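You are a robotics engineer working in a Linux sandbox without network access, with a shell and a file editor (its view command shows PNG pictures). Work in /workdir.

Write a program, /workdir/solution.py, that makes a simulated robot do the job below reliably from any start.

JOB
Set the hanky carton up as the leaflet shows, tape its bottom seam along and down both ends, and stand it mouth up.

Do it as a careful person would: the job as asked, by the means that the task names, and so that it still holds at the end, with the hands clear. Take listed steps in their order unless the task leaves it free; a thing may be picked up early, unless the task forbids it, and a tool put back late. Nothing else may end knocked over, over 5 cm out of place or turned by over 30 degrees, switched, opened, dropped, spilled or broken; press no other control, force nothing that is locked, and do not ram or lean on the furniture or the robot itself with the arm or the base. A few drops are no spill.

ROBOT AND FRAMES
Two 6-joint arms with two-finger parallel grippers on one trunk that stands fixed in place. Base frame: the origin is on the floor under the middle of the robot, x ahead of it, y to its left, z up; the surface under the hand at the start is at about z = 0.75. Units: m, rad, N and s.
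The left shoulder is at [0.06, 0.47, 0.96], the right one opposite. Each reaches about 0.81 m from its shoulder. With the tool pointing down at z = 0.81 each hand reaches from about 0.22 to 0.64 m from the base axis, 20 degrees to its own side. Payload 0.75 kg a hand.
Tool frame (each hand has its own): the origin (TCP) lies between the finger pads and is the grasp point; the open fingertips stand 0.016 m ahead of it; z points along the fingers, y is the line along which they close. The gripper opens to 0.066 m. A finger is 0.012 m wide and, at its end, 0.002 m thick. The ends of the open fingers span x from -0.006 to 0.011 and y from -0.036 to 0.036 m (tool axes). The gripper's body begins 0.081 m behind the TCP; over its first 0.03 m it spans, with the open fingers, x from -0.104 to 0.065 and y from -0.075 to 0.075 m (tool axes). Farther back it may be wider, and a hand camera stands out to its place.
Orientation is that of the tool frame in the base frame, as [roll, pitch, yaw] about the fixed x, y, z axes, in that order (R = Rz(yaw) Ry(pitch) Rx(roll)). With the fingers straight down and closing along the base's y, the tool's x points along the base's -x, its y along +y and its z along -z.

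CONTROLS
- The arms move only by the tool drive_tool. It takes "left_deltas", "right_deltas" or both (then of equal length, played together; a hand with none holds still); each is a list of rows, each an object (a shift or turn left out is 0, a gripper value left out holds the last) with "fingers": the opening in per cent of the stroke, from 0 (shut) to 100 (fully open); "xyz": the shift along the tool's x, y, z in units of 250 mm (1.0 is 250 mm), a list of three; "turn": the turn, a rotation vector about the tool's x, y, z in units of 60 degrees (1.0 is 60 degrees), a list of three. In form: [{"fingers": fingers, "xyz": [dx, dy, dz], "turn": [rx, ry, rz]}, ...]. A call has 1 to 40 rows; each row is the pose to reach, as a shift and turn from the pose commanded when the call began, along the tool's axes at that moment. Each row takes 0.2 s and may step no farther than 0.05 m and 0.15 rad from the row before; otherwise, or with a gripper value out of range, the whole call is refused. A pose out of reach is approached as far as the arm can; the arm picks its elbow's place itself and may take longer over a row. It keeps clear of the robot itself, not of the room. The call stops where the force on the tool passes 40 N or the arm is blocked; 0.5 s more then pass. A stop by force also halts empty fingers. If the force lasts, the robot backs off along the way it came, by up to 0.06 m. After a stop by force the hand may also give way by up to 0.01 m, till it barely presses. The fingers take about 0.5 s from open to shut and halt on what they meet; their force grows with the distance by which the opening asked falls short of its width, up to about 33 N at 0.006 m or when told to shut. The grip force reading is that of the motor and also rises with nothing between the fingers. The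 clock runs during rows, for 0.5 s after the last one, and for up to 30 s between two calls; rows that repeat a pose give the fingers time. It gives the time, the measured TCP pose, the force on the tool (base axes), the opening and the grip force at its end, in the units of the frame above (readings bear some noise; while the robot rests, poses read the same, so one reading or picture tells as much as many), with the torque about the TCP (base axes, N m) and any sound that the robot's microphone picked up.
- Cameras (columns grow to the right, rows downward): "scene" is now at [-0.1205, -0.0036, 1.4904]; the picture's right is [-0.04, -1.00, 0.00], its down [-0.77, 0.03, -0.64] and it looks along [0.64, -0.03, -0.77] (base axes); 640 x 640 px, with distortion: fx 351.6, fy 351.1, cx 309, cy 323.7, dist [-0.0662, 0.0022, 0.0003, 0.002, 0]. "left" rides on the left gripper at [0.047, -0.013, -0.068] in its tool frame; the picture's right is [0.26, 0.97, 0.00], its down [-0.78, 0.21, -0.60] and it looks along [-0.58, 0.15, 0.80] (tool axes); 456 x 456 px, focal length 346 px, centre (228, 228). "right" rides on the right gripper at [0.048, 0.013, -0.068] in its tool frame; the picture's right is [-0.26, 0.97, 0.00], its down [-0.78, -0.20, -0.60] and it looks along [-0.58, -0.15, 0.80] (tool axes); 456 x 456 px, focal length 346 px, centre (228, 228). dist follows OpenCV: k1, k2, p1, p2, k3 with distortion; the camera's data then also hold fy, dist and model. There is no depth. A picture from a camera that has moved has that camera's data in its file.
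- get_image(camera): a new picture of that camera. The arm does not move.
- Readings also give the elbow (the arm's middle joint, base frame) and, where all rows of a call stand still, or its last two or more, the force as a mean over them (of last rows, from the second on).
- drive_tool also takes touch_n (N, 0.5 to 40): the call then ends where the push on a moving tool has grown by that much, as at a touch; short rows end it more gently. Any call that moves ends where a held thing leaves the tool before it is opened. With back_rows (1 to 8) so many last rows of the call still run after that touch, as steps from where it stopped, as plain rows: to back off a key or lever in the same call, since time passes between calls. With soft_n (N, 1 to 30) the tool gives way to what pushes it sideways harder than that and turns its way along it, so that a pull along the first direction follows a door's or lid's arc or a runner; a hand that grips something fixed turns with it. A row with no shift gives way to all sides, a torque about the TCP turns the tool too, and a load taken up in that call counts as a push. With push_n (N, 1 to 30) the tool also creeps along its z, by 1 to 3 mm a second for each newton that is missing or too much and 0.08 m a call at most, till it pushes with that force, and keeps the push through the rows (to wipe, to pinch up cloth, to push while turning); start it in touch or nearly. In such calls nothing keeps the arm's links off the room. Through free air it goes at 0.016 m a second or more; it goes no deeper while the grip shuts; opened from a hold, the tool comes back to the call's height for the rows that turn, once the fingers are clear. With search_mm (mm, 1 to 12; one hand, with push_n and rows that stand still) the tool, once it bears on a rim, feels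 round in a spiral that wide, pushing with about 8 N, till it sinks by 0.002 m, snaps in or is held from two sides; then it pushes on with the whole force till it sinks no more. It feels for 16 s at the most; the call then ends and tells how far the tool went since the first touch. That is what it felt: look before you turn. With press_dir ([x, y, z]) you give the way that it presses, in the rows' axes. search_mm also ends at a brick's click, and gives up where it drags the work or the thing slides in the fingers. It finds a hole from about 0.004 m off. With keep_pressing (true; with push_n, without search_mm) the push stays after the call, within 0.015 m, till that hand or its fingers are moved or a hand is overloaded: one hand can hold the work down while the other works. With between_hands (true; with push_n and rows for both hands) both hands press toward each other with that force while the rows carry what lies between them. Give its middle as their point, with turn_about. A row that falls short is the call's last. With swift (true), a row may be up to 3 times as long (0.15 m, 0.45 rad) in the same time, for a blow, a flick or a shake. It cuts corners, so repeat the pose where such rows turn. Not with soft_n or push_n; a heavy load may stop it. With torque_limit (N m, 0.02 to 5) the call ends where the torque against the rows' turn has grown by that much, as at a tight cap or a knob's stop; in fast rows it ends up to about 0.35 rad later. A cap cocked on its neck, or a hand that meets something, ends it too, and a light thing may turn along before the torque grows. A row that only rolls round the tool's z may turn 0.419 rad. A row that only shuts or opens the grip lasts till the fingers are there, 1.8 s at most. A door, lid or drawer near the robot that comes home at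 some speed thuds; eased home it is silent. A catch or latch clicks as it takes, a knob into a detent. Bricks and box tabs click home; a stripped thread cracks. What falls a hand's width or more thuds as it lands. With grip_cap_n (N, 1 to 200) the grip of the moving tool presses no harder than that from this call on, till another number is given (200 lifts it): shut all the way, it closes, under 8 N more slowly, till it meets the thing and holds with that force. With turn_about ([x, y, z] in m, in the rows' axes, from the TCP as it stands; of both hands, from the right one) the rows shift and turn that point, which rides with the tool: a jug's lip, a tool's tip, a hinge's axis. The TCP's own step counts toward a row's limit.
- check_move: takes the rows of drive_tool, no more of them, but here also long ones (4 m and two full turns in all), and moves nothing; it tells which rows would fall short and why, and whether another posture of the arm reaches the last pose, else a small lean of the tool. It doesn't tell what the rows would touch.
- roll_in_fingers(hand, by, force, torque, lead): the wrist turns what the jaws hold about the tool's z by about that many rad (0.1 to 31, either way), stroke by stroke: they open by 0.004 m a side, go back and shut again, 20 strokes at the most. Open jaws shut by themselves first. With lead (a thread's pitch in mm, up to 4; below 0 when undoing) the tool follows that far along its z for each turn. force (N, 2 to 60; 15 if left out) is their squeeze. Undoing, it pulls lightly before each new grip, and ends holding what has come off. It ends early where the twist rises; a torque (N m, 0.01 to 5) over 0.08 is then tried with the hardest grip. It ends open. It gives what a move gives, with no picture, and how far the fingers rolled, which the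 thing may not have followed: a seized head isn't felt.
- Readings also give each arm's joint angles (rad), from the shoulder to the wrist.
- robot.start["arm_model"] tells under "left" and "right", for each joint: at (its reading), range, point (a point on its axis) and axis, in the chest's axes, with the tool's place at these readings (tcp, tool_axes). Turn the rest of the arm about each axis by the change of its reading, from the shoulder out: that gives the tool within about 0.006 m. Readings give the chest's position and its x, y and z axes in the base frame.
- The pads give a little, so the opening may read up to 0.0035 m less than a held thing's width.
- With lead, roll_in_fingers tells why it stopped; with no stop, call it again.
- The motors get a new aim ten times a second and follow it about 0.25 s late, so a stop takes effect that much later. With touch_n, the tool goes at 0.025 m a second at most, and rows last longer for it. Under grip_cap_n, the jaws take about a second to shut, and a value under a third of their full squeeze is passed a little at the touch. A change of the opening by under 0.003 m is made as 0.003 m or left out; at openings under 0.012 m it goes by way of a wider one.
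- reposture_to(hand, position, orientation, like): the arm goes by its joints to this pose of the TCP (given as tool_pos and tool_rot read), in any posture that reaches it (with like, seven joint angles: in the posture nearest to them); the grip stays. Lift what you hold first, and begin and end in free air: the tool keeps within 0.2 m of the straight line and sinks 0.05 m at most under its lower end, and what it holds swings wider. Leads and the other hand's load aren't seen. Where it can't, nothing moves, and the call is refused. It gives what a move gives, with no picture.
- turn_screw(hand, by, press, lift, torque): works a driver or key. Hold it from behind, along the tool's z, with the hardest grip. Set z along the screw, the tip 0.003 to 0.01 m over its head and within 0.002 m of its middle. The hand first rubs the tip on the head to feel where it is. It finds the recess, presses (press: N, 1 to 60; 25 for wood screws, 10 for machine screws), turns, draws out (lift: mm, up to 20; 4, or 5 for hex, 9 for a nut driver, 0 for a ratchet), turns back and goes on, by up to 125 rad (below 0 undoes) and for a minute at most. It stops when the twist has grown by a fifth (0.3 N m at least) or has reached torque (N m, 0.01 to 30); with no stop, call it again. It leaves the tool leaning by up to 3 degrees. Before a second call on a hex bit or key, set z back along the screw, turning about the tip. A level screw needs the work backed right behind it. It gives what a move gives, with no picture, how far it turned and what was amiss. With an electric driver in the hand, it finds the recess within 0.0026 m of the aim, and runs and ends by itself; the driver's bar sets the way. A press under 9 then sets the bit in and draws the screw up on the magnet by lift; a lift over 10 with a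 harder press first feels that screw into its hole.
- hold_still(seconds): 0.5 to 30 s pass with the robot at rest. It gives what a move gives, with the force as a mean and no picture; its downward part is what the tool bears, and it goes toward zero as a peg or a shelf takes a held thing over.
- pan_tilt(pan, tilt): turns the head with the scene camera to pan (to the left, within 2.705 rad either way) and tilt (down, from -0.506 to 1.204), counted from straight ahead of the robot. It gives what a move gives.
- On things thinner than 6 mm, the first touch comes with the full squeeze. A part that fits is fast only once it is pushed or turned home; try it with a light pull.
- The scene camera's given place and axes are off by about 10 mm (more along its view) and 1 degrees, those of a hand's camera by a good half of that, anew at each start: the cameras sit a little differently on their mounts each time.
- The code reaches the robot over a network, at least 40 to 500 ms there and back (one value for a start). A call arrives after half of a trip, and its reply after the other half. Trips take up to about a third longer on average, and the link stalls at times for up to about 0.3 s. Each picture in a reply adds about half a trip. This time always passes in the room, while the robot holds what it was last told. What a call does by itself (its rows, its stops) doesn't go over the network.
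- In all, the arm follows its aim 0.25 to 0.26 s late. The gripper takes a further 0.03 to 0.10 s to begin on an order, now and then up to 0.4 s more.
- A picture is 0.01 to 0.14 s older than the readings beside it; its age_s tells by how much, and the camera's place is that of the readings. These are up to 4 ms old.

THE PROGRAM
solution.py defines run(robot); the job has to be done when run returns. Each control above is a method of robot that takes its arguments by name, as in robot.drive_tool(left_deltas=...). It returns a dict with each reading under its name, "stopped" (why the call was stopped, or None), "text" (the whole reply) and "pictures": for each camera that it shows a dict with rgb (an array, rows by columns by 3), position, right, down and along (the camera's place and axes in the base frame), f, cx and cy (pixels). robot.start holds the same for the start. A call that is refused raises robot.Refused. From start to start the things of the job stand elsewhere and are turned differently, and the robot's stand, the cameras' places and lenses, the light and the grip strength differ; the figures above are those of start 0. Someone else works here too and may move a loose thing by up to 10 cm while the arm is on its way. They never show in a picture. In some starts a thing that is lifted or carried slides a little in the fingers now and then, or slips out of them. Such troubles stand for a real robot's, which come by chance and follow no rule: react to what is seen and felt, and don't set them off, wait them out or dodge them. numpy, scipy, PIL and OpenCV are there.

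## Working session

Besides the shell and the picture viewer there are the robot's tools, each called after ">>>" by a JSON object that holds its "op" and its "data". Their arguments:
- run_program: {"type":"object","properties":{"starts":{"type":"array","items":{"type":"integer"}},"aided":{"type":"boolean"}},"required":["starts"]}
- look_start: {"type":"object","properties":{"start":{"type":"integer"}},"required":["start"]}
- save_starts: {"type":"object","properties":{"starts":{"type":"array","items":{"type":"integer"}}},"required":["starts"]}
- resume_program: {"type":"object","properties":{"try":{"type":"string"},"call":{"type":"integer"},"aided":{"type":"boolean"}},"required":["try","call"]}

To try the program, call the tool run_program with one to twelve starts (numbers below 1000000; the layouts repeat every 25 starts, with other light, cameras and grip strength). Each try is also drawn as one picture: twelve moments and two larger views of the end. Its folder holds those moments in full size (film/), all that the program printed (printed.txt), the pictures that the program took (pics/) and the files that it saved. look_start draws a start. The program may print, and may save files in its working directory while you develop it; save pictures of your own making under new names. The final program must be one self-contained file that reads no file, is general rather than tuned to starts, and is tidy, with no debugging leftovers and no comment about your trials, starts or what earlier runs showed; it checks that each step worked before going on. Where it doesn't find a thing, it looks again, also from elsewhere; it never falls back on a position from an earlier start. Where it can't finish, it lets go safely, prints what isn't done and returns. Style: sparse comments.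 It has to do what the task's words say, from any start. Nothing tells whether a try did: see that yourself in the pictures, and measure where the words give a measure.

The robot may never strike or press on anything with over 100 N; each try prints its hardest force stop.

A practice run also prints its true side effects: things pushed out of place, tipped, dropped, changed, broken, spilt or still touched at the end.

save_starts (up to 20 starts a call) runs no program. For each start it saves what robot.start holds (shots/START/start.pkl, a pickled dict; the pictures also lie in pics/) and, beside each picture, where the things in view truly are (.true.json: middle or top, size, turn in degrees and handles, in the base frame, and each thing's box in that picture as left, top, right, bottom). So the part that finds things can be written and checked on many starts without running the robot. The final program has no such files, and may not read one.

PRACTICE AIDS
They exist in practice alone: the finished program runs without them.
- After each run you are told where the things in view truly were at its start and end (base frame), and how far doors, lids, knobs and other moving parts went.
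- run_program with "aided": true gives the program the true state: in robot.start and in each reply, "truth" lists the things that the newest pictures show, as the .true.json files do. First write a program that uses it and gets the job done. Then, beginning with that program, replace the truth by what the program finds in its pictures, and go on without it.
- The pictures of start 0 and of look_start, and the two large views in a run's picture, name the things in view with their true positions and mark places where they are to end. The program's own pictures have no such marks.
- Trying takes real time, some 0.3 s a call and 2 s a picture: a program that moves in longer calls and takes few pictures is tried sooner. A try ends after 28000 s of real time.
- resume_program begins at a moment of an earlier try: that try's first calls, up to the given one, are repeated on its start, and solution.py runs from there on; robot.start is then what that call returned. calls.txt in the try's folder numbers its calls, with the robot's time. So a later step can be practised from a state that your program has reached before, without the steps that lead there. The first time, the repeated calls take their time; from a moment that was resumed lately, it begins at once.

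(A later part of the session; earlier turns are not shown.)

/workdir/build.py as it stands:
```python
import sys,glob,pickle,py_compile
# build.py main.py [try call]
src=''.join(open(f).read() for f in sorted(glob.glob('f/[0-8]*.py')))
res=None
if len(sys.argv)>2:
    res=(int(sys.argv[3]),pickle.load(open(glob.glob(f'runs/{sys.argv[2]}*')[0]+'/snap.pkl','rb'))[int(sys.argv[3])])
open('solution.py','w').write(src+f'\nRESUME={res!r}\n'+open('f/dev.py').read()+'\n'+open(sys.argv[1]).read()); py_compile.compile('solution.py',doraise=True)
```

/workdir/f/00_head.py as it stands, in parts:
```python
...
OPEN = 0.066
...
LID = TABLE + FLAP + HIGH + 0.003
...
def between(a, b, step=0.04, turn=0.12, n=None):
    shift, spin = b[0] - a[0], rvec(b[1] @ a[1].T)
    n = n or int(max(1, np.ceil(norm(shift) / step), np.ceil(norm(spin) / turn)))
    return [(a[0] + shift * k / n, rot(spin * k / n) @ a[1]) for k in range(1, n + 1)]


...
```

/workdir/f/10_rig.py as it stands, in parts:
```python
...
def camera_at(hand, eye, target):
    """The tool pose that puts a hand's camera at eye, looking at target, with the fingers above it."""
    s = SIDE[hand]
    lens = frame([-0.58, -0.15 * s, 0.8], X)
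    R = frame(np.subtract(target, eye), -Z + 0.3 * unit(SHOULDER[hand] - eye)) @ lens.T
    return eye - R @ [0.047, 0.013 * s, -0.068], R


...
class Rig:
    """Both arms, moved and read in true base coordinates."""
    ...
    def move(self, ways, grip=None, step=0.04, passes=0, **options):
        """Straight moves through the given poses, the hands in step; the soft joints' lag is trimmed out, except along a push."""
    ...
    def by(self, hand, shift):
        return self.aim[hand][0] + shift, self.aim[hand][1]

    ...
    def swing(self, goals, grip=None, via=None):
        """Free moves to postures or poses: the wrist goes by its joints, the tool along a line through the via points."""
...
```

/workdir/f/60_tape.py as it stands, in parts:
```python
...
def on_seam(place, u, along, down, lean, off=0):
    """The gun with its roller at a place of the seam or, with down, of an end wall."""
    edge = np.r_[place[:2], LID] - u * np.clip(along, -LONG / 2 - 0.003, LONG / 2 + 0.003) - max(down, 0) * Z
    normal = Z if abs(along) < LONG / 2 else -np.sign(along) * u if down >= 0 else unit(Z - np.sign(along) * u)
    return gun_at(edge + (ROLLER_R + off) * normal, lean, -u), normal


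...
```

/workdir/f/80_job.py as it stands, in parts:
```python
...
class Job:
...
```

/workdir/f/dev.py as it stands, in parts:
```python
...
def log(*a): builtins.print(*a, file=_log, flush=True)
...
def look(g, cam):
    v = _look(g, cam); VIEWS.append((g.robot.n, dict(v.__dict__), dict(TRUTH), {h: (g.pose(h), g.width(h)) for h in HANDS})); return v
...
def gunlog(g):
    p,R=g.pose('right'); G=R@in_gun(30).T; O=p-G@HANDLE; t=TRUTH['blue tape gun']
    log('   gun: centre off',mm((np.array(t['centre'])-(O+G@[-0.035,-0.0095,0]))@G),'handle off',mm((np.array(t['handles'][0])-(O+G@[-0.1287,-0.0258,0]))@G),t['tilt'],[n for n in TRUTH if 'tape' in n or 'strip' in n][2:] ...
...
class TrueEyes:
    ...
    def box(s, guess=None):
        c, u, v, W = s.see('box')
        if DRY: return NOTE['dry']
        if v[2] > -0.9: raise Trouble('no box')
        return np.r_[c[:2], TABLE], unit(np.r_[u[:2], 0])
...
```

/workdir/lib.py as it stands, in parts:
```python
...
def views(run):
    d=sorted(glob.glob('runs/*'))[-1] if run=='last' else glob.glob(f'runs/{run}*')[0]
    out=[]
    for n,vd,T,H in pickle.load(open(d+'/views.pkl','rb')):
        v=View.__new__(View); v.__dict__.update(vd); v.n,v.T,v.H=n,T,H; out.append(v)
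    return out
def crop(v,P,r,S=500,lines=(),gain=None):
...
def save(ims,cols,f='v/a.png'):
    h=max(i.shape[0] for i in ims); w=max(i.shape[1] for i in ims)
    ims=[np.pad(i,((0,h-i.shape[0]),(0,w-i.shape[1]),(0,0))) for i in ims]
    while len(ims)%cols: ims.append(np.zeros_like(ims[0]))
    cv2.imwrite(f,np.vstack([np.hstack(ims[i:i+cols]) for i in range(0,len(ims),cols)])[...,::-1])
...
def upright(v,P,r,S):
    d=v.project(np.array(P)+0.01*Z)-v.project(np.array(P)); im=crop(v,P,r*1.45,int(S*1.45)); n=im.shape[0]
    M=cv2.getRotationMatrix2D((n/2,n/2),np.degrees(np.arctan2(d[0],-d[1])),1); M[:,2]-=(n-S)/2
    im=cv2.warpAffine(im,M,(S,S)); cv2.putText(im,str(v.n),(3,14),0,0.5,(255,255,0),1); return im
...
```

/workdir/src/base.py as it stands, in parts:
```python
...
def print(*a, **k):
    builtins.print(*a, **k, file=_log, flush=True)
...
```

>>> {"op": "resume_program", "data": {"try": "051_start10", "call": 121, "aided": true}}

```text
start 10: the program ran to its end; ended at 321 s after 83 calls; force stops 0; side effects: none; picture: runs/053_start10/film.png
truly, at the start (base frame, m): hanky carton middle [0.376, -0.07, 0.751], turned -81.0 degrees; hanky carton left wall middle [0.37, -0.036, 0.757], turned to 2.0 degrees (shut 90.0, open 0.0); hanky carton left bottom flap middle [0.284, -0.049, 0.757], turned to 0.0 degrees (shut 90.0, open 0.0); hanky carton left top flap middle [0.456, -0.022, 0.757], turned to 0.0 degrees (shut 90.0, open 0.0); hanky carton front bottom flap middle [0.287, -0.085, 0.751], turned to 0.0 degrees (shut 90.0, open 0.0); hanky carton front top flap middle [0.465, -0.056, 0.751], turned to 0.0 degrees (shut 90.0, open 0.0); hanky carton back bottom flap middle [0.309, -0.223, 0.76], turned to 0.0 degrees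 (shut 90.0, open 0.0); hanky carton back wall middle [0.398, -0.208, 0.76], turned to 178.0 degrees (shut 90.0, open 0.0); hanky carton back top flap middle [0.487, -0.194, 0.76], turned to 0.0 degrees (shut 90.0, open 0.0); marker pen middle [0.555, 0.275, 0.759], turned 7.0 degrees; carton leaflet middle [0.714, -0.073, 0.883], turned -81.0 degrees; new tape roll middle [0.555, 0.365, 0.774], turned -90.0 degrees; blue tape gun middle [0.413, -0.455, 0.779], turned -8.0 degrees
truly, at the end (base frame, m): hanky carton middle [0.489, 0.013, 0.806], turned -107.0 degrees; hanky carton left top flap middle [0.452, 0.135, 0.893], turned to 0.0 degrees (shut 90.0, open 0.0); blue tape gun middle [0.414, -0.449, 0.779], turned -9.0 degrees; hanky carton right top flap middle [0.389, -0.069, 0.893], turned to 0.2 degrees (shut 90.0, open 0.0); new tape roll middle [0.555, 0.365, 0.774], turned -90.0 degrees; hanky carton back top flap middle [0.352, 0.053, 0.897], turned to -0.2 degrees (shut 90.0, open 0.0); hanky carton left wall middle [0.452, 0.135, 0.806], turned to 88.9 degrees (shut 90.0, open 0.0); marker pen middle [0.555, 0.275, 0.759], turned 7.0 degrees; hanky carton front top flap middle [0.489, 0.013, 0.897], turned to 1.0 degrees (shut 90.0, open 0.0); hanky carton right wall middle [0.389, -0.069, 0.806], turned to 88.9 degrees (shut 90.0, open 0.0)
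truly, parts that move: hanky carton left wall turns from 90 (shut) to 0 (open) degrees: 2 at the start, 2 to 89.1 on the way, 88.9 at the end; hanky carton left bottom flap turns from 90 (shut) to 0 (open) degrees: 0 at the start, 0 to 92.4 on the way, 89.9 at the end; hanky carton left top flap turns from 90 (shut) to 0 (open) degrees: 0 at the start, 0 to 0 on the way, 0 at the end; hanky carton front bottom flap turns from 90 (shut) to 0 (open) degrees: 0 at the start, -1.3 to 90.5 on the way, 90.1 at the end; hanky carton front top flap turns from 90 (shut) to 0 (open) degrees: 0 at the start, 0 to 5.1 on the way, 1 at the end; hanky carton back bottom flap turns from 90 (shut) to 0 (open) degrees: 0 at the start, -1.3 to 90.5 on the way, 90.2 at the end; hanky carton back wall turns from 90 (shut) to 0 (open) degrees: 178 at the start, 90.9 to 178 on the way, 91.1 at the end; hanky carton back top flap turns from 90 (shut) to 0 (open) degrees: 0 at the start, -2.3 to 2.1 on the way, -0.2 at the end
```

```bash
cd /workdir && ./L
```

```text
/workdir/runs/053_start10
122 see gun [449 -450 779] -8.0 0
123 169s see box [413 -87 875] -39 v[-0. -0. -1.] W=88 lB=92 rB=90 
-- fold_long
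124 173s sw l[465 40 1049] e[-0 2 0] F[-3 3 -1] w12 r[344 -216 1052] e[-0 0 3] F[5 2 1] w12 W=88 lB=92 rB=90 [366 -142 875] -38/90
126 175s m l[476 4 998] e[2 -0 2] F[-2 1 0] r[346 -178 996] e[-1 0 -1] F[0 -1 1] W=88 lB=92 rB=90 [366 -142 875] -38/90
127 176s m l[453 -19 1000] e[-6 -4 -0] F[-1 4 -1] r[365 -160 1001] e[2 -0 0] F[-5 -4 -2] W=87 bB=5 fB=4 lB=92 rB=90 [367 -142 876] -38/90
128 177s m l[449 -29 998] e[4 2 2] F[-1 8 1] r[375 -147 998] e[3 -0 0] F[-7 -6 -1] W=87 bB=16 fB=16 lB=92 rB=90 [368 -139 876] -39/90
129 178s m l[444 -36 994] e[4 1 4] F[1 5 5] r[385 -136 992] e[4 0 2] F[-5 -4 4] W=87 bB=27 fB=32 lB=92 rB=90 [369 -139 875] -40/90
130 179s m l[435 -44 985] e[-0 0 1] F[3 1 7] r[392 -127 979] e[4 0 1] F[-2 -3 6] W=88 bB=40 fB=51 lB=92 rB=90 fT=3 [367 -141 875] -40/90
131 180s m l[424 -53 968] e[-6 -3 -4] F[3 -1 7] r[396 -122 963] e[3 1 -1] F[0 -2 6] W=88 bB=67 fB=72 lB=92 rB=90 fT=4 [366 -142 875] -40/90
132 182s m l[421 -58 948] e[-6 -4 -3] F[-1 3 14] r[396 -121 947] e[1 -0 -1] F[1 -3 12] W=88 bB=90 fB=90 lB=92 rB=91 bT=-2 fT=5 [365 -143 875] -40/90
133 183s m l[423 1 1031] e[-0 0 0] F[4 -4 1] r[383 -179 1030] e[-1 0 0] F[0 -0 -3] W=89 bB=46 fB=46 lB=92 rB=90 bT=2 [368 -137 875] -40/90
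134 187s sw r[432 -355 1133] e[-2 -2 4] F[-4 -0 -2] w12 W=89 bB=46 fB=46 lB=92 rB=90 bT=2 [368 -137 875] -40/90
135 187s see box [415 -82 875] -41 v[-0. -0. -1.] W=89 bB=46 fB=46 lB=92 rB=90 bT=2 
-- hold_lid
136 188s m l[345 -21 1014] e[-1 0 0] F[2 -5 -1] W=89 bB=46 fB=46 lB=92 rB=90 bT=2 [368 -137 875] -40/90
137 190s m l[345 -25 960] e[-1 -3 12] F[-0 -1 8] W=89 bB=72 fB=73 lB=92 rB=90 [368 -137 875] -40/90
138 191s m l[346 -22 948] e[0 -0 -1] F[0 -2 20] W=89 bB=90 fB=90 lB=92 rB=91 [368 -137 875] -40/90
139 see gun [449 -450 779] -8.0 0
140 196s sw r[369 -464 912] e[0 2 -1] F[1 -0 1] w12 W=89 bB=90 fB=90 lB=92 rB=91 [368 -137 875] -40/90
141 see gun [449 -450 779] -8.0 0
-- take_gun
142 198s m r[369 -460 813] e[1 6 0] F[0 -0 -0] W=89 bB=90 fB=90 lB=92 rB=91 [368 -137 875] -40/90
144 200s m r[369 -463 773] e[1 2 -0] F[2 0 1] W=89 bB=90 fB=90 lB=92 rB=91 [368 -137 875] -40/90
145 201s g r[369 -465 773] e[1 0 -0] F[2 0 2] w22 W=89 bB=90 fB=90 lB=92 rB=91 [368 -137 875] -40/90
146 201s see box [414 -82 875] -42 v[-0. -0. -1.] W=89 bB=90 fB=90 lB=92 rB=91 
147 204s m r[370 -464 916] e[2 2 3] F[1 -1 -8] W=89 bB=90 fB=90 lB=92 rB=91 [368 -137 875] -40/90
148 210s sw r[634 -267 1018] e[1 2 4] F[1 0 -3] w22 W=89 bB=90 fB=90 lB=92 rB=91 [368 -137 875] -40/90
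-- tape
150 212s m r[619 -255 1014] e[1 0 0] F[8 1 -5] W=89 bB=90 fB=90 lB=92 rB=91 [368 -137 875] -40/90
151 213s m r[606 -243 1013] e[-1 2 -0] F[9 -1 -5] W=89 bB=90 fB=90 lB=92 rB=91 [368 -137 875] -40/90
152 215s m r[602 -233 1061] e[-6 12 -2] F[1 1 -6] W=89 bB=90 fB=90 lB=92 rB=91 [368 -137 875] -40/90
153 216s m r[600 -236 1067] e[-5 7 -5] F[7 0 -5] W=89 bB=90 fB=90 lB=92 rB=91 [368 -137 875] -40/90
154 217s m r[587 -234 1075] e[3 -10 -11] F[8 0 -2] W=89 bB=90 fB=90 lB=92 rB=91 [368 -137 875] -40/90
  !! 155 drive_tool heard: rip, rip
155 222s m r[421 -81 1120] e[0 -1 -9] F[2 2 -2] W=89 bB=90 fB=90 lB=92 rB=92 [368 -137 875] -40/90
156 224s m l[364 136 1004] e[-1 1 5] F[2 -3 -0] W=89 bB=90 fB=90 lB=92 rB=92 [368 -137 875] -40/90
  !! 157 drive_tool heard: snap, rip
157 229s m r[261 59 1091] e[-3 0 -8] F[-1 -5 -3] W=89 bB=90 fB=90 lB=92 rB=92 [368 -137 875] -40/90
-- hold_side
158 233s sw l[425 -36 979] e[-0 1 1] F[-5 4 -0] w0 W=89 bB=90 fB=90 lB=92 rB=91 [368 -137 875] -40/90
159 234s m l[426 -37 953] e[0 0 2] F[0 -1 1] W=89 bB=90 fB=90 lB=92 rB=91 [368 -137 875] -40/90
160 234s m l[425 -38 947] e[-0 -1 2] F[1 0 17] W=89 bB=90 fB=90 lB=92 rB=91 [368 -137 875] -40/90
161 236s m r[242 79 1091] e[2 -1 4] F[0 -6 -5] W=89 bB=90 fB=90 lB=92 rB=91 [368 -137 875] -40/90
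162 238s m r[229 90 1075] e[-0 1 3] F[0 -6 -4] W=89 bB=90 fB=90 lB=92 rB=91 [368 -137 875] -40/90
163 239s m r[228 92 1056] e[1 1 3] F[-0 1 -3] W=89 bB=90 fB=90 lB=92 rB=91 [368 -137 875] -40/90
164 240s m r[236 86 1050] e[4 -1 -4] F[-4 9 -5] W=89 bB=90 fB=90 lB=92 rB=91 [368 -137 875] -40/90
165 243s m r[236 87 1014] e[6 -2 2] F[-3 3 -2] W=89 bB=90 fB=90 lB=92 rB=92 [368 -137 875] -40/90
166 245s m r[247 74 1023] e[4 -3 -3] F[-2 10 -5] W=89 bB=90 fB=90 lB=92 rB=92 [368 -137 875] -40/90
  !! 167 drive_tool heard: snap
167 247s m r[259 64 1036] e[4 -3 -1] F[-2 8 -5] W=89 bB=90 fB=90 lB=92 rB=92 [368 -137 875] -40/90
168 248s m r[230 88 1042] e[-3 1 5] F[0 -6 -4] W=89 bB=90 fB=90 lB=92 rB=92 [368 -137 875] -40/90
169 249s m l[427 -5 984] e[1 2 -0] F[5 -4 -0] W=89 bB=90 fB=90 lB=92 rB=92 [368 -137 875] -40/90
170 253s sw l[431 357 1129] e[-3 3 1] F[1 -0 -2] w0 W=89 bB=90 fB=90 lB=92 rB=92 [368 -137 875] -40/90
171 260s m r[231 -114 1153] e[-1 -1 6] F[1 4 -3] W=89 bB=90 fB=90 lB=92 rB=92 [368 -137 875] -40/90
172 265s sw r[371 -462 916] e[3 3 3] F[0 0 -2] w22 W=89 bB=90 fB=90 lB=92 rB=92 [368 -137 875] -40/90
-- lay_gun
174 268s m r[369 -462 804] e[1 3 1] F[0 0 -3] W=89 bB=90 fB=90 lB=92 rB=92 [368 -137 875] -40/90
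175 270s m r[370 -463 777] e[2 2 2] F[-1 -0 -1] W=89 bB=90 fB=90 lB=92 rB=92 [368 -137 875] -40/90
176 271s g r[371 -464 778] e[2 1 3] F[-2 -0 2] w66 W=89 bB=90 fB=90 lB=92 rB=92 [368 -137 875] -40/90
177 273s m r[367 -463 914] e[-1 3 1] F[-0 0 -3] W=89 bB=90 fB=90 lB=92 rB=92 [368 -137 875] -40/90
178 279s sw r[434 -355 1127] e[0 -1 -1] F[-4 0 -3] w66 W=89 bB=90 fB=90 lB=92 rB=92 [368 -137 875] -40/90
179 279s see box [415 -83 875] -41 v[-0. -0. -1.] W=89 bB=90 fB=90 lB=92 rB=92 
180 279s see box [415 -83 875] -41 v[-0. -0. -1.] W=89 bB=90 fB=90 lB=92 rB=92 
181 284s sw l[346 80 871] e[-0 -0 2] F[-0 -0 2] w66 r[484 -245 869] e[-0 2 0] F[-5 -0 2] w66 W=89 bB=90 fB=90 lB=92 rB=92 [368 -137 875] -40/90
182 284s see box [415 -83 875] -41 v[-0. -0. -1.] W=89 bB=90 fB=90 lB=92 rB=92 
-- turn_over
184 287s m l[365 37 870] e[1 0 1] F[-2 3 1] r[465 -201 869] e[-0 2 -0] F[5 1 -3] W=89 bB=90 fB=90 lB=92 rB=92 [368 -137 875] -40/90
185 288s m l[370 24 872] e[1 -2 3] F[-5 7 3] r[464 -194 870] e[3 -3 0] F[7 -2 -3] W=89 bB=90 fB=90 lB=92 rB=92 [372 -136 876] -41/90
186 289s m l[370 22 872] e[1 -3 3] F[-6 8 0] r[463 -195 869] e[2 -3 0] F[9 -5 -1] W=89 bB=90 fB=90 lB=92 rB=92 [372 -137 875] -41/90
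187 290s m l[367 20 891] e[-2 -5 2] F[-4 6 -3] r[461 -196 887] e[1 -5 -3] F[4 -6 -3] W=89 bB=90 fB=90 lB=92 rB=92 [370 -139 893] -41/90
188 292s m l[388 84 913] e[0 -4 6] F[2 3 -3] r[452 -143 908] e[5 -3 0] F[7 -4 -2] W=89 bB=90 fB=90 lB=92 rB=91 [369 -74 915] -48/90
189 294s m l[406 145 930] e[-1 -3 3] F[-0 5 -3] r[437 -89 928] e[4 -2 1] F[6 -4 -2] W=89 bB=90 fB=90 lB=92 rB=91 [363 -8 934] -57/90
190 296s m l[403 144 929] e[-1 -3 4] F[2 4 -1] r[432 -91 928] e[2 -3 3] F[6 -3 -2] W=89 bB=90 fB=90 lB=92 rB=91 [366 -8 901] -60/63
191 297s m l[404 146 918] e[-1 -2 -4] F[-3 7 0] r[428 -90 923] e[-1 -1 1] F[-0 -7 2] W=89 bB=90 fB=90 lB=91 rB=90 [383 -5 870] -70/40
192 299s m l[410 148 919] e[2 -1 -1] F[-4 7 1] r[432 -89 921] e[-1 0 1] F[-3 -7 3] W=89 bB=90 fB=90 lB=90 rB=90 [416 0 857] -84/26
193 300s m l[416 151 918] e[5 2 -3] F[-2 6 -2] r[436 -88 921] e[-0 -0 -1] F[-4 -8 2] W=89 bB=90 fB=90 lB=90 rB=90 [454 5 859] -99/41
194 302s m l[416 153 929] e[5 6 4] F[0 7 -4] r[437 -87 925] e[1 -0 -1] F[2 -5 -1] W=89 bB=90 fB=90 lB=90 rB=90 [483 11 886] -107/67
195 304s m l[411 152 932] e[3 5 4] F[4 6 -1] r[432 -89 925] e[-1 -2 -3] F[4 -5 -2] W=89 bB=90 fB=90 lB=90 rB=90 [492 11 917] -110/94
196 306s m l[412 152 848] e[4 5 4] F[-1 10 2] r[432 -88 843] e[0 -1 0] F[-3 -10 2] W=89 bB=90 fB=90 lB=90 rB=90 [494 11 834] -110/94
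197 307s m l[412 152 827] e[4 5 3] F[-2 9 2] r[433 -87 826] e[1 -0 2] F[-4 -11 2] W=89 bB=90 fB=90 lB=90 rB=90 [494 12 814] -110/93
198 308s m l[410 153 823] e[2 6 -1] F[0 3 -0] r[433 -88 821] e[0 -1 -3] F[-4 -6 2] W=89 bB=90 fB=90 lB=90 rB=90 [492 12 807] -110/90
199 309s m l[401 168 842] e[-4 -4 1] F[3 -2 -4] r[435 -108 841] e[-0 4 1] F[4 2 -3] W=89 bB=90 fB=90 lB=90 rB=90 [489 13 806] -107/90
200 310s m l[402 195 892] e[-0 -2 4] F[3 -1 -2] r[437 -135 888] e[-0 1 -0] F[4 2 -2] W=89 bB=90 fB=90 lB=90 rB=90 [489 13 806] -107/90
201 312s m l[398 227 1002] e[-2 1 4] F[0 -0 -2] r[440 -166 998] e[-0 0 0] F[1 0 -2] W=89 bB=90 fB=90 lB=90 rB=90 [489 13 806] -107/90
202 321s sw l[432 356 1128] e[-2 2 0] F[-3 -1 -2] w66 r[434 -354 1127] e[1 -0 -1] F[-5 -1 -2] w66 W=89 bB=90 fB=90 lB=90 rB=90 [489 13 806] -107/90
203 see gun [450 -445 779] -9.0 0
204 321s see end [421 34 806] -107 v[-0. -0.  1.] W=89 bB=90 fB=90 lB=90 rB=90 
```

```bash
cd /workdir && python3 - <<'E'
from lib import *
V=views('last')
S=[v for v in V if v.name=='scene' and v.n in (146,179,204)]
save([crop(v,[0.42,-0.06,0.88],85,520) for v in S],3)
E
grep -n "snap" runs/0[34]*/log.txt | head -30; ls runs/053_start10/film
```

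```text
runs/033_start6/log.txt:6:  !! 145 drive_tool heard: snap | stopped in row 4 (right hand): the arm was blocked; the commanded pose is now the measured one
runs/036_start6/log.txt:16:  !! 153 drive_tool heard: snap
runs/039_start6/log.txt:17:  !! 157 drive_tool heard: snap
runs/040_start6/log.txt:13:  !! 153 drive_tool heard: snap
00_167s.png
01_169s.png
02_187s.png
03_191s.png
04_202s.png
05_224s.png
06_249s.png
07_279s.png
08_285s.png
09_300s.png
10_321s.png
11_321s.png
```

View /workdir/v/a.png

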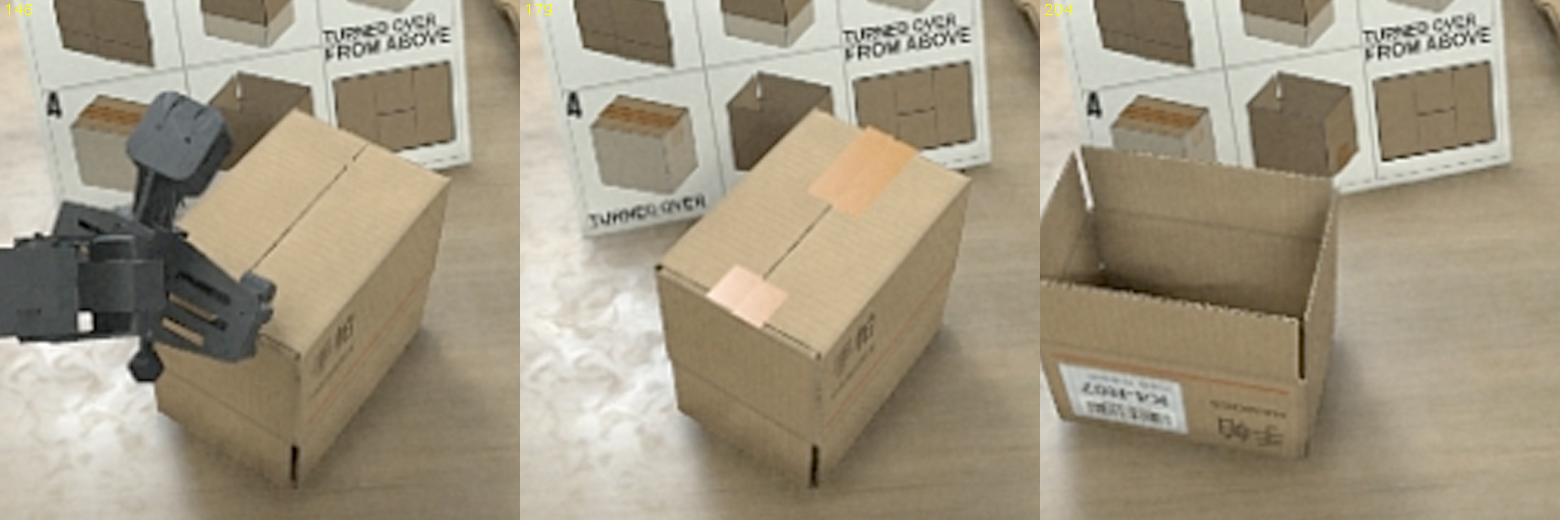

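```bash
cd /workdir && ls runs/040_start6 m; for r in 036 039 040; do echo == $r; cut -c1-150 runs/${r}_start6/log.txt | sed 's/W=.*//' ; done; grep -n "def tape" -A32 f_old1/60_tape.py
```

```text
m:
a.py
a_old.py
b.py
c.py

runs/040_start6:
calls.txt
film
film.png
log.txt
pics
printed.txt
rec.pkl
snap.pkl
solution.py
views.pkl
== 036
  !! 135 drive_tool heard: rip
135 208s sw l[476 34 985] e[0 1 -0] F[-7 4 -2] w0 
137 210s m l[465 23 953] e[5 3 4] F[9 -4 4] 
138 211s m l[463 22 952] e[3 1 5] F[4 -2 18] 
  !! 140 drive_tool heard: rip, rip
140 216s m r[303 112 1095] e[-1 0 -4] F[0 -7 -2] 
142 218s m r[288 134 1077] e[7 -3 -4] F[-1 -3 -4] 
143 219s m r[285 138 1073] e[10 -6 4] F[-1 -8 -5] 
145 221s m r[279 143 1058] e[5 -3 7] F[-0 -0 -4] 
146 222s m r[277 141 1040] e[3 -4 4] F[-2 1 -2] 
147 224s m r[277 141 1023] e[3 -4 2] F[-1 0 -2] 
148 225s m r[278 143 1013] e[3 -2 2] F[-1 1 -3] 
   gun: centre off [-4 -1 4] handle off [-4 -0 -1] 89 []
151 227s m r[289 130 1020] e[4 -2 -6] F[-1 10 -5] 
152 229s m r[297 118 1036] e[2 -2 -1] F[0 10 -5] 
  !! 153 drive_tool heard: snap
153 231s m r[307 106 1046] e[-1 -1 -0] F[-0 8 -3] 
== 039
142 218s m r[293 117 1086] e[2 0 -7] F[0 -4 2] 
143 220s m r[292 126 1074] e[16 -8 -7] F[-1 -7 -1] 
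144 222s m r[293 128 1076] e[23 -12 7] F[0 -7 -6] 
145 223s m r[291 132 1070] e[22 -10 14] F[-0 -1 -2] 
146 225s m r[287 133 1064] e[18 -8 18] F[1 3 -1] 
147 226s m r[286 132 1063] e[17 -9 27] F[1 5 2] 
148 227s m r[284 132 1057] e[15 -9 31] F[-1 3 5] 
  !! 149 drive_tool heard: rip
149 228s m r[285 134 1030] e[16 -8 19] F[0 1 6] 
   gun: centre off [-8 4 3] handle off [-5 -10 -5] 83 []
151 231s m r[294 120 1044] e[13 -8 18] F[1 5 3] 
152 233s m r[301 108 1056] e[10 -8 19] F[1 6 5] 
153 235s m r[314 93 1059] e[12 -10 12] F[0 4 6] 
154 237s m r[324 79 1070] e[10 -10 16] F[-1 4 8] 
155 239s m r[338 64 1075] e[12 -11 15] F[-1 4 10] 
156 241s m r[281 126 1061] e[-1 0 14] F[0 -3 3] 
  !! 157 drive_tool heard: snap
157 242s m l[459 49 982] e[-1 -2 -5] F[8 -3 1] 
158 246s sw l[431 355 1130] e[-3 1 1] F[4 -0 1] w0 
160 258s m r[280 -75 1162] e[-2 -0 5] F[0 5 -2] 
161 263s sw r[427 -371 938] e[2 4 5] F[-1 0 -3] w22 
163 265s sw l[319 118 921] e[-1 1 -1] F[0 -1 1] w66 
165 269s sw l[433 357 1128] e[-0 3 -0] F[-4 -0 -3] w66 
167 272s m r[427 -373 805] e[1 1 2] F[-0 -1 -3] 
168 274s m r[426 -373 777] e[1 1 2] F[-1 -0 -2] 
169 275s g r[429 -373 778] e[3 1 3] F[-1 -1 0] w66 
170 277s m r[425 -373 936] e[-1 2 3] F[0 1 -2] 
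171 282s sw r[520 -225 917] e[-1 1 -1] F[-2 -2 1] w66 
== 040
142 219s m r[277 130 1093] e[-0 -1 5] F[-0 -8 -5] 
143 220s m r[267 143 1077] e[-2 1 4] F[0 -7 -6] 
144 222s m r[267 145 1054] e[-0 0 1] F[1 -2 -3] 
  !! 145 drive_tool heard: rip
145 223s m r[274 139 1047] e[4 -1 -6] F[-3 14 -4] 
146 225s m r[275 138 1038] e[6 -4 -3] F[-4 -1 -4] 
147 226s m r[275 137 1035] e[6 -4 4] F[-3 6 -5] 
  !! 148 drive_tool heard: rip
148 227s m r[274 137 1022] e[5 -4 1] F[-2 4 -4] 
149 228s m r[274 135 1015] e[5 -6 4] F[-3 3 -1] 
   gun: centre off [-3 -2 4] handle off [-4 0 -1] 89 []
152 231s m r[284 124 1021] e[4 -4 -6] F[-1 10 -5] 
  !! 153 drive_tool heard: snap
153 233s m r[293 112 1036] e[3 -4 -1] F[-1 9 -5] 
154 234s m r[280 126 1053] e[-3 0 7] F[-1 -1 -6] 
155 235s m l[459 51 981] e[-2 0 -6] F[5 -3 -1] 
156 239s sw l[432 356 1129] e[-2 2 1] F[4 -1 1] w0 
158 250s m r[279 -74 1163] e[-3 0 6] F[2 4 -4] 
159 255s sw r[427 -373 939] e[1 2 6] F[-0 0 -2] w22 
161 258s sw l[318 117 922] e[-1 -0 1] F[0 1 2] w66 
163 262s sw l[432 355 1127] e[-1 1 -2] F[-3 -0 -3] w66 
```

```bash
cd /workdir && for r in 032 035 036 040; do echo == $r; sed -n '/^def main/,$p' runs/${r}_start6/solution.py | cut -c1-220; done; cat runs/032_start6/log.txt | sed 's/W=.*//' | tail -22; python3 - <<'E'
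from lib import *
import glob
f=sorted(glob.glob('runs/053_start10/film/*'))
ims=[cv2.imread(f[k])[...,::-1] for k in (5,6)]
print(ims[0].shape)
save([cv2.resize(i,None,fx=1.2,fy=1.2) for i in ims],2)
E
```

```text
== 032
def main(robot):
    g=Rig(robot); g.look('scene')
    fold_long(g,*standing()); g.look('scene')
    hold_lid(g,*standing())
    for k in range(3):
        g.look('scene'); take_gun(g,*true_gun())
        c,u=standing()
        a=on_seam(c,u,-1,0.05,-35,0.035)[0]
        try: g.swing({'right':g.posture('right',a,1)},via={'right':[np.r_[g.aim['right'][0][:2],1.08],np.r_[a[0][:2],1.11]]})
        except Trouble: pass
        if g.width('right')>0.015: break
        g.load['right']=(0,Z,Z); g.park('right')
    g.look('scene')
    roll(g,c,u,-1,0.05,-35,0,0.015,passes=1); gunlog(g)
    roll(g,c,u,-1,0.05,-35,3)
    roll(g,c,u,-1,0,-35,3); g.look('scene')
    roll(g,c,u,-1,-1,-35,3)
    roll(g,c,u,-0.1,0,-30,4); g.look('scene')
    roll(g,c,u,0.03,0,0,4); g.look('scene'); gunlog(g)
    g.move({'left':g.by('left',0.05*Z-0.06*u)}); g.park('left'); g.look('scene')
    roll(g,c,u,0.1,0,45,5); g.look('scene'); gunlog(g)
== 035
def main(robot):
    g=Rig(robot); c,u=standing()
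    W=np.r_[(c-0.105*u)[:2],0.89]
    g.swing({'left':camera_at('left',np.array([0.46,0.28,0.90]),W)},OPEN); g.look('left')
    roll(g,c,u,1,-1,52,3,-0.002); g.look('left')
    roll(g,c,u,1,0,54,1.5,-0.004); g.look('left')
    for d in (0.015,0.035,0.055):
        roll(g,c,u,1,d,55,1.5,-0.006); g.look('left')
    gunlog(g)
    for lean in (48,42,36,30):
        roll(g,c,u,1,0.055,lean,1.5,-0.006,step=0.004); g.look('left')
    roll(g,c,u,1,0.055,30,0,0.04); g.look('left')
== 036
def main(robot):
    g=Rig(robot); c,u=standing()
    hold_side(g,c,u); g.look('scene')
    roll(g,c,u,0.1,0,45,4); g.look('left')
    roll(g,c,u,1,-1,52,3)
    roll(g,c,u,1,0,54,3); g.look('left')
    for d in (0.015,0.03,0.045,0.055):
        roll(g,c,u,1,d,55,3,step=0.005)
    g.look('left'); g.look('scene')
    gunlog(g)
    for lean in (48,42,36,30,24):
        roll(g,c,u,1,0.055,lean,3,step=0.004)
        if 'snap' in g.reply['text']: break
    g.look('left'); g.look('scene')
== 040
def main(robot):
    g=Rig(robot); c,u=standing(); v=np.cross(Z,u)
    roll(g,c,u,1,-1,50,0.5,0.003,step=0.005)
    roll(g,c,u,1,0,52,0,0.008,step=0.005)
    roll(g,c,u,1,0.015,54,0,0.006,step=0.005)
    roll(g,c,u,1,0.015,54,6,step=0.002)
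    for d in (0.025,0.035,0.045,0.055):
        roll(g,c,u,1,d,55,6,step=0.005)
    g.look('right')
    g.look('scene'); gunlog(g)
    for lean in (48,42,36,30,24):
        roll(g,c,u,1,0.055,lean,5,step=0.003)
        if 'snap' in g.reply['text']: break
    roll(g,c,u,1,0.055,36,0,0.03)
    g.move({'left':g.by('left',0.04*Z+0.03*Y)}); g.park('left')
    O=np.array([0.466,-0.352,0.779]); G=rot(Z*rad(8)); O=O+G@[0.035,0.0095,0]
    p,R=handle_pose(O,G,30)
    g.move({'right':[g.by('right',0.07*Z-0.04*Y),g.by('right',0.11*Z-0.2*Y)]},step=0.005)
    g.swing({'right':g.posture('right',(p+0.16*Z,R),1)},via={'right':[[0.42,-0.3,1.14]]}); g.look('scene')
    W=np.r_[(c-0.105*u)[:2],0.89]
    g.swing({'left':camera_at('left',W-0.17*u+0.05*v+0.06*Z,W)},OPEN); g.look('left'); g.park('left')
115 173s sw r[425 -374 933] e[-0 1 0] F[0 -1 2] w66 
116 174s m r[426 -370 814] e[0 5 1] F[1 1 0] 
118 177s m r[426 -373 773] e[0 2 0] F[1 -0 0] 
119 178s g r[426 -374 773] e[1 1 0] F[1 0 2] w22 
120 181s m r[427 -373 937] e[1 2 4] F[0 -0 -6] 
121 188s sw r[627 -259 1020] e[-1 2 6] F[0 1 -2] w22 
123 189s m r[616 -245 1015] e[1 1 1] F[7 2 -5] 
   gun: centre off [1 -1 -0] handle off [2 -3 -5] 88 []
  !! 124 drive_tool heard: rip
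124 190s m r[606 -239 1015] e[1 -4 2] F[8 -2 -5] 
125 192s m r[603 -232 1068] e[-2 3 4] F[2 -1 -4] 
127 193s m r[599 -224 1072] e[-3 9 -1] F[4 1 -2] 
  !! 128 drive_tool heard: rip
128 194s m r[587 -219 1085] e[3 -8 -2] F[6 -1 2] 
  !! 130 drive_tool heard: rip, rip, rip, rip
130 200s m r[442 -48 1126] e[1 -1 -3] F[-2 -4 -0] 
   gun: centre off [-1 -2 1] handle off [-1 -2 -3] 87 []
132 201s m l[332 67 999] e[-2 0 -0] F[2 -3 0] 
133 204s sw l[432 356 1129] e[-2 3 1] F[-3 1 -3] w66 
  !! 135 drive_tool heard: rip, rip, rip
135 209s m r[302 112 1094] e[-1 1 -5] F[-0 -6 0] 
   gun: centre off [-3 -0 3] handle off [-3 -1 -1] 88 []
(400, 640, 3)
```

View /workdir/v/a.png

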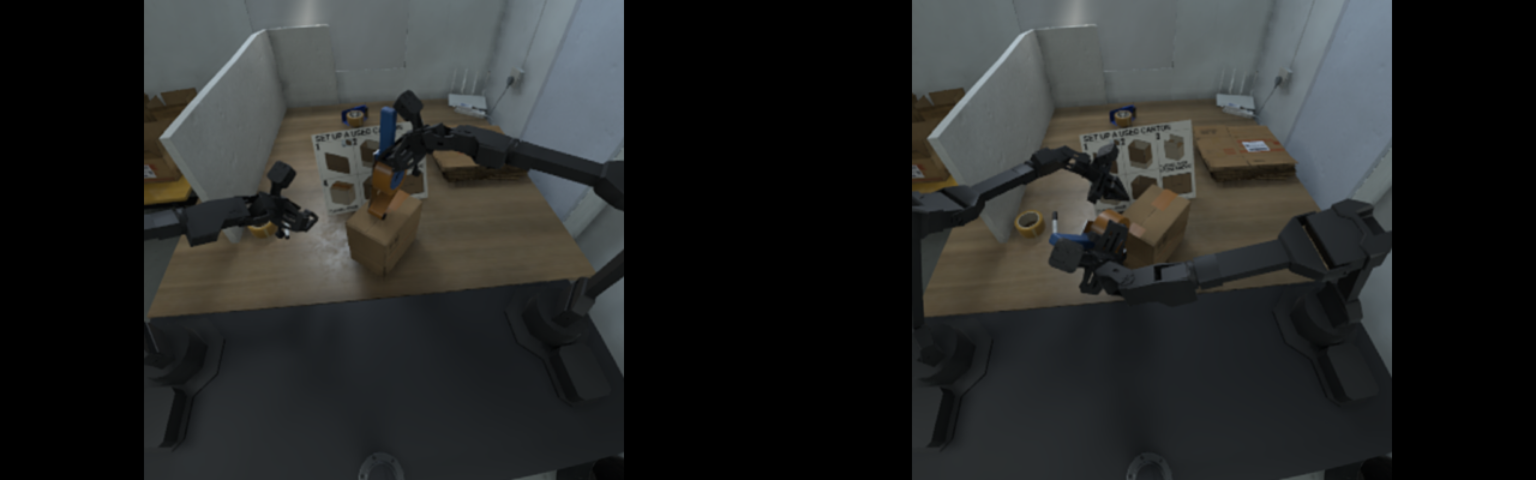

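```bash
cd /workdir && cat > m/c.py <<'E'
def main(robot):
    g=Rig(robot); j=Job(g); place,u=j.eyes.box(); v=np.cross(Z,u)
    def roll(along, down, lean, force, off=0, step=0.01, passes=0):
        pose, normal = on_seam(place, u, along, down, lean, off)
        g.heard.clear(); g.move({'right': pose}, step=step, passes=passes, push={'right': -force * normal}); log('     ',along,down,lean,g.heard)
    def see(c='right'): g.look(c); g.look('scene'); gunlog(g)
    roll(-1, 0.05, -35, 0, 0.015, passes=1); see()
    for stop in ((-1, 0.05, -35, 3), (-1, 0, -35, 3), (-1, -1, -35, 3), (-0.1, 0, -30, 4), (0.03, 0, 0, 4)):
        roll(*stop); see()
    g.move({'left': [g.by('left', 0.02 * Z - 0.01 * u), g.by('left', 0.05 * Z - 0.09 * u + 0.13 * v)]}, step=0.025)
    W=np.r_[place[:2],LID+0.02]
    g.swing({'left':camera_at('left',W+0.17*v-0.08*u+0.02*Z,W-0.01*u)},OPEN); see('left')
    a=g.aim['right']; b=on_seam(place,u,0.1,0,45)[0]
    for p in between(a,b,n=6):
        g.heard.clear(); g.move({'right':p},step=0.01,push={'right':-4*Z}); log('    ',g.heard); see('left')
E
python3 build.py m/c.py 053 148
```

```text
(no output)
```

>>> {"op": "resume_program", "data": {"try": "053_start10", "call": 148, "aided": true}}

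```text
start 10: the program ran to its end; ended at 238 s after 43 calls; force stops 0; side effects: tape gun is still touched; picture: runs/054_start10/film.png
truly, at the start (base frame, m): hanky carton middle [0.376, -0.07, 0.751], turned -81.0 degrees; hanky carton left wall middle [0.37, -0.036, 0.757], turned to 2.0 degrees (shut 90.0, open 0.0); hanky carton left bottom flap middle [0.284, -0.049, 0.757], turned to 0.0 degrees (shut 90.0, open 0.0); hanky carton left top flap middle [0.456, -0.022, 0.757], turned to 0.0 degrees (shut 90.0, open 0.0); hanky carton front bottom flap middle [0.287, -0.085, 0.751], turned to 0.0 degrees (shut 90.0, open 0.0); hanky carton front top flap middle [0.465, -0.056, 0.751], turned to 0.0 degrees (shut 90.0, open 0.0); hanky carton back bottom flap middle [0.309, -0.223, 0.76], turned to 0.0 degrees (shut 90.0, open 0.0); hanky carton back wall middle [0.398, -0.208, 0.76], turned to 178.0 degrees (shut 90.0, open 0.0); hanky carton back top flap middle [0.487, -0.194, 0.76], turned to 0.0 degrees (shut 90.0, open 0.0); marker pen middle [0.555, 0.275, 0.759], turned 7.0 degrees; carton leaflet middle [0.714, -0.073, 0.883], turned -81.0 degrees; new tape roll middle [0.555, 0.365, 0.774], turned -90.0 degrees; blue tape gun middle [0.413, -0.455, 0.779], turned -8.0 degrees
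truly, at the end (base frame, m): hanky carton middle [0.368, -0.137, 0.875], turned -40.0 degrees; blue tape gun middle [0.287, 0.035, 1.075], turned -37.0 degrees; hanky carton back bottom flap middle [0.439, -0.057, 0.93], turned to 90.4 degrees (shut 90.0, open 0.0); hanky carton back wall middle [0.462, -0.029, 0.875], turned to 90.9 degrees (shut 90.0, open 0.0); hanky carton left bottom flap middle [0.361, -0.038, 0.926], turned to 92.1 degrees (shut 90.0, open 0.0); hanky carton left wall middle [0.334, -0.014, 0.875], turned to 89.1 degrees (shut 90.0, open 0.0); hanky carton front bottom flap middle [0.391, -0.11, 0.93], turned to 90.4 degrees (shut 90.0, open 0.0); hanky carton front top flap middle [0.369, -0.136, 0.785], turned to 1.7 degrees (shut 90.0, open 0.0); carton leaflet middle [0.714, -0.073, 0.883], turned -81.0 degrees; marker pen middle [0.555, 0.275, 0.759], turned 7.0 degrees; new tape roll middle [0.555, 0.365, 0.774], turned -90.0 degrees
truly, parts that move: hanky carton left wall turns from 90 (shut) to 0 (open) degrees: 2 at the start, 2 to 89.1 on the way, 89.1 at the end; hanky carton left bottom flap turns from 90 (shut) to 0 (open) degrees: 0 at the start, 0 to 92.3 on the way, 92.1 at the end; hanky carton left top flap turns from 90 (shut) to 0 (open) degrees: 0 at the start, 0 to 0 on the way, 0 at the end; hanky carton front bottom flap turns from 90 (shut) to 0 (open) degrees: 0 at the start, -1.3 to 90.5 on the way, 90.4 at the end; hanky carton front top flap turns from 90 (shut) to 0 (open) degrees: 0 at the start, 0 to 5.1 on the way, 1.7 at the end; hanky carton back bottom flap turns from 90 (shut) to 0 (open) degrees: 0 at the start, -1.3 to 90.5 on the way, 90.4 at the end; hanky carton back wall turns from 90 (shut)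 to 0 (open) degrees: 178 at the start, 90.9 to 178 on the way, 90.9 at the end; hanky carton back top flap turns from 90 (shut) to 0 (open) degrees: 0 at the start, -2.3 to 2.1 on the way, 1.8 at the end
```

```bash
cd /workdir && ./L | sed 's/W=.*//'; python3 - <<'E'
from lib import *
V=views('last')
S=[v for v in V if v.name=='left']
save([upright(v,[0.405,-0.075,0.96],170,400) for v in S],4)
E
```

```text
/workdir/runs/054_start10
149 see gun [602 -239 982] 132.0 94
150 210s see box [414 -82 875] -42 v[-0. -0. -1.] 
152 212s m r[619 -255 1013] e[1 -0 -1] F[7 0 -6] 
      -1 0.05 -35 []
   gun: centre off [-9 -0 -10] handle off [-9 -2 -4] 93 []
155 213s m r[606 -243 1013] e[-1 2 -1] F[10 -2 -5] 
      -1 0.05 -35 []
   gun: centre off [-9 -1 -9] handle off [-9 -2 -4] 93 []
158 215s m r[602 -234 1062] e[-5 11 -2] F[1 1 -6] 
      -1 0 -35 []
   gun: centre off [-9 -2 -9] handle off [-8 -3 -4] 92 []
161 216s m r[600 -237 1067] e[-4 6 -5] F[7 1 -5] 
      -1 -1 -35 []
   gun: centre off [-9 -1 -9] handle off [-8 -2 -4] 93 []
164 218s m r[587 -235 1073] e[4 -11 -13] F[8 1 -3] 
      -0.1 0 -30 []
   gun: centre off [-9 -1 -9] handle off [-9 -1 -4] 93 []
  !! 167 drive_tool heard: rip, rip
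167 223s m r[421 -80 1120] e[1 -0 -9] F[2 2 -2] 
      0.03 0 0 ['rip', 'rip']
   gun: centre off [-8 -0 -7] handle off [-8 -1 -1] 92 []
170 226s m l[364 137 1004] e[-1 1 5] F[3 -2 0] 
171 229s sw l[440 21 962] e[1 1 0] F[-5 3 -0] w66 
   gun: centre off [-9 -1 -7] handle off [-8 -1 -1] 93 []
  !! 174 drive_tool heard: snap, rip
174 230s m r[396 -59 1123] e[1 -2 -1] F[1 0 1] 
     ['snap', 'rip']
   gun: centre off [-9 1 -7] handle off [-8 -1 -1] 94 []
177 232s m r[371 -35 1122] e[2 -1 3] F[-1 -4 4] 
     []
   gun: centre off [-9 1 -6] handle off [-8 -0 -0] 93 []
180 234s m r[345 -12 1118] e[3 -2 4] F[0 -4 4] 
     []
   gun: centre off [-8 1 -6] handle off [-8 -0 -1] 93 []
183 235s m r[317 12 1111] e[1 -1 2] F[-1 -3 3] 
     []
   gun: centre off [-8 1 -6] handle off [-7 -0 -1] 92 []
186 237s m r[291 35 1102] e[1 -1 -2] F[-1 -4 1] 
     ['rip']
   gun: centre off [-8 1 -5] handle off [-7 0 0] 92 []
189 238s m r[260 61 1089] e[-4 2 -10] F[-0 -4 -6] 
     ['rip']
   gun: centre off [-7 1 -5] handle off [-7 -1 1] 92 []
```

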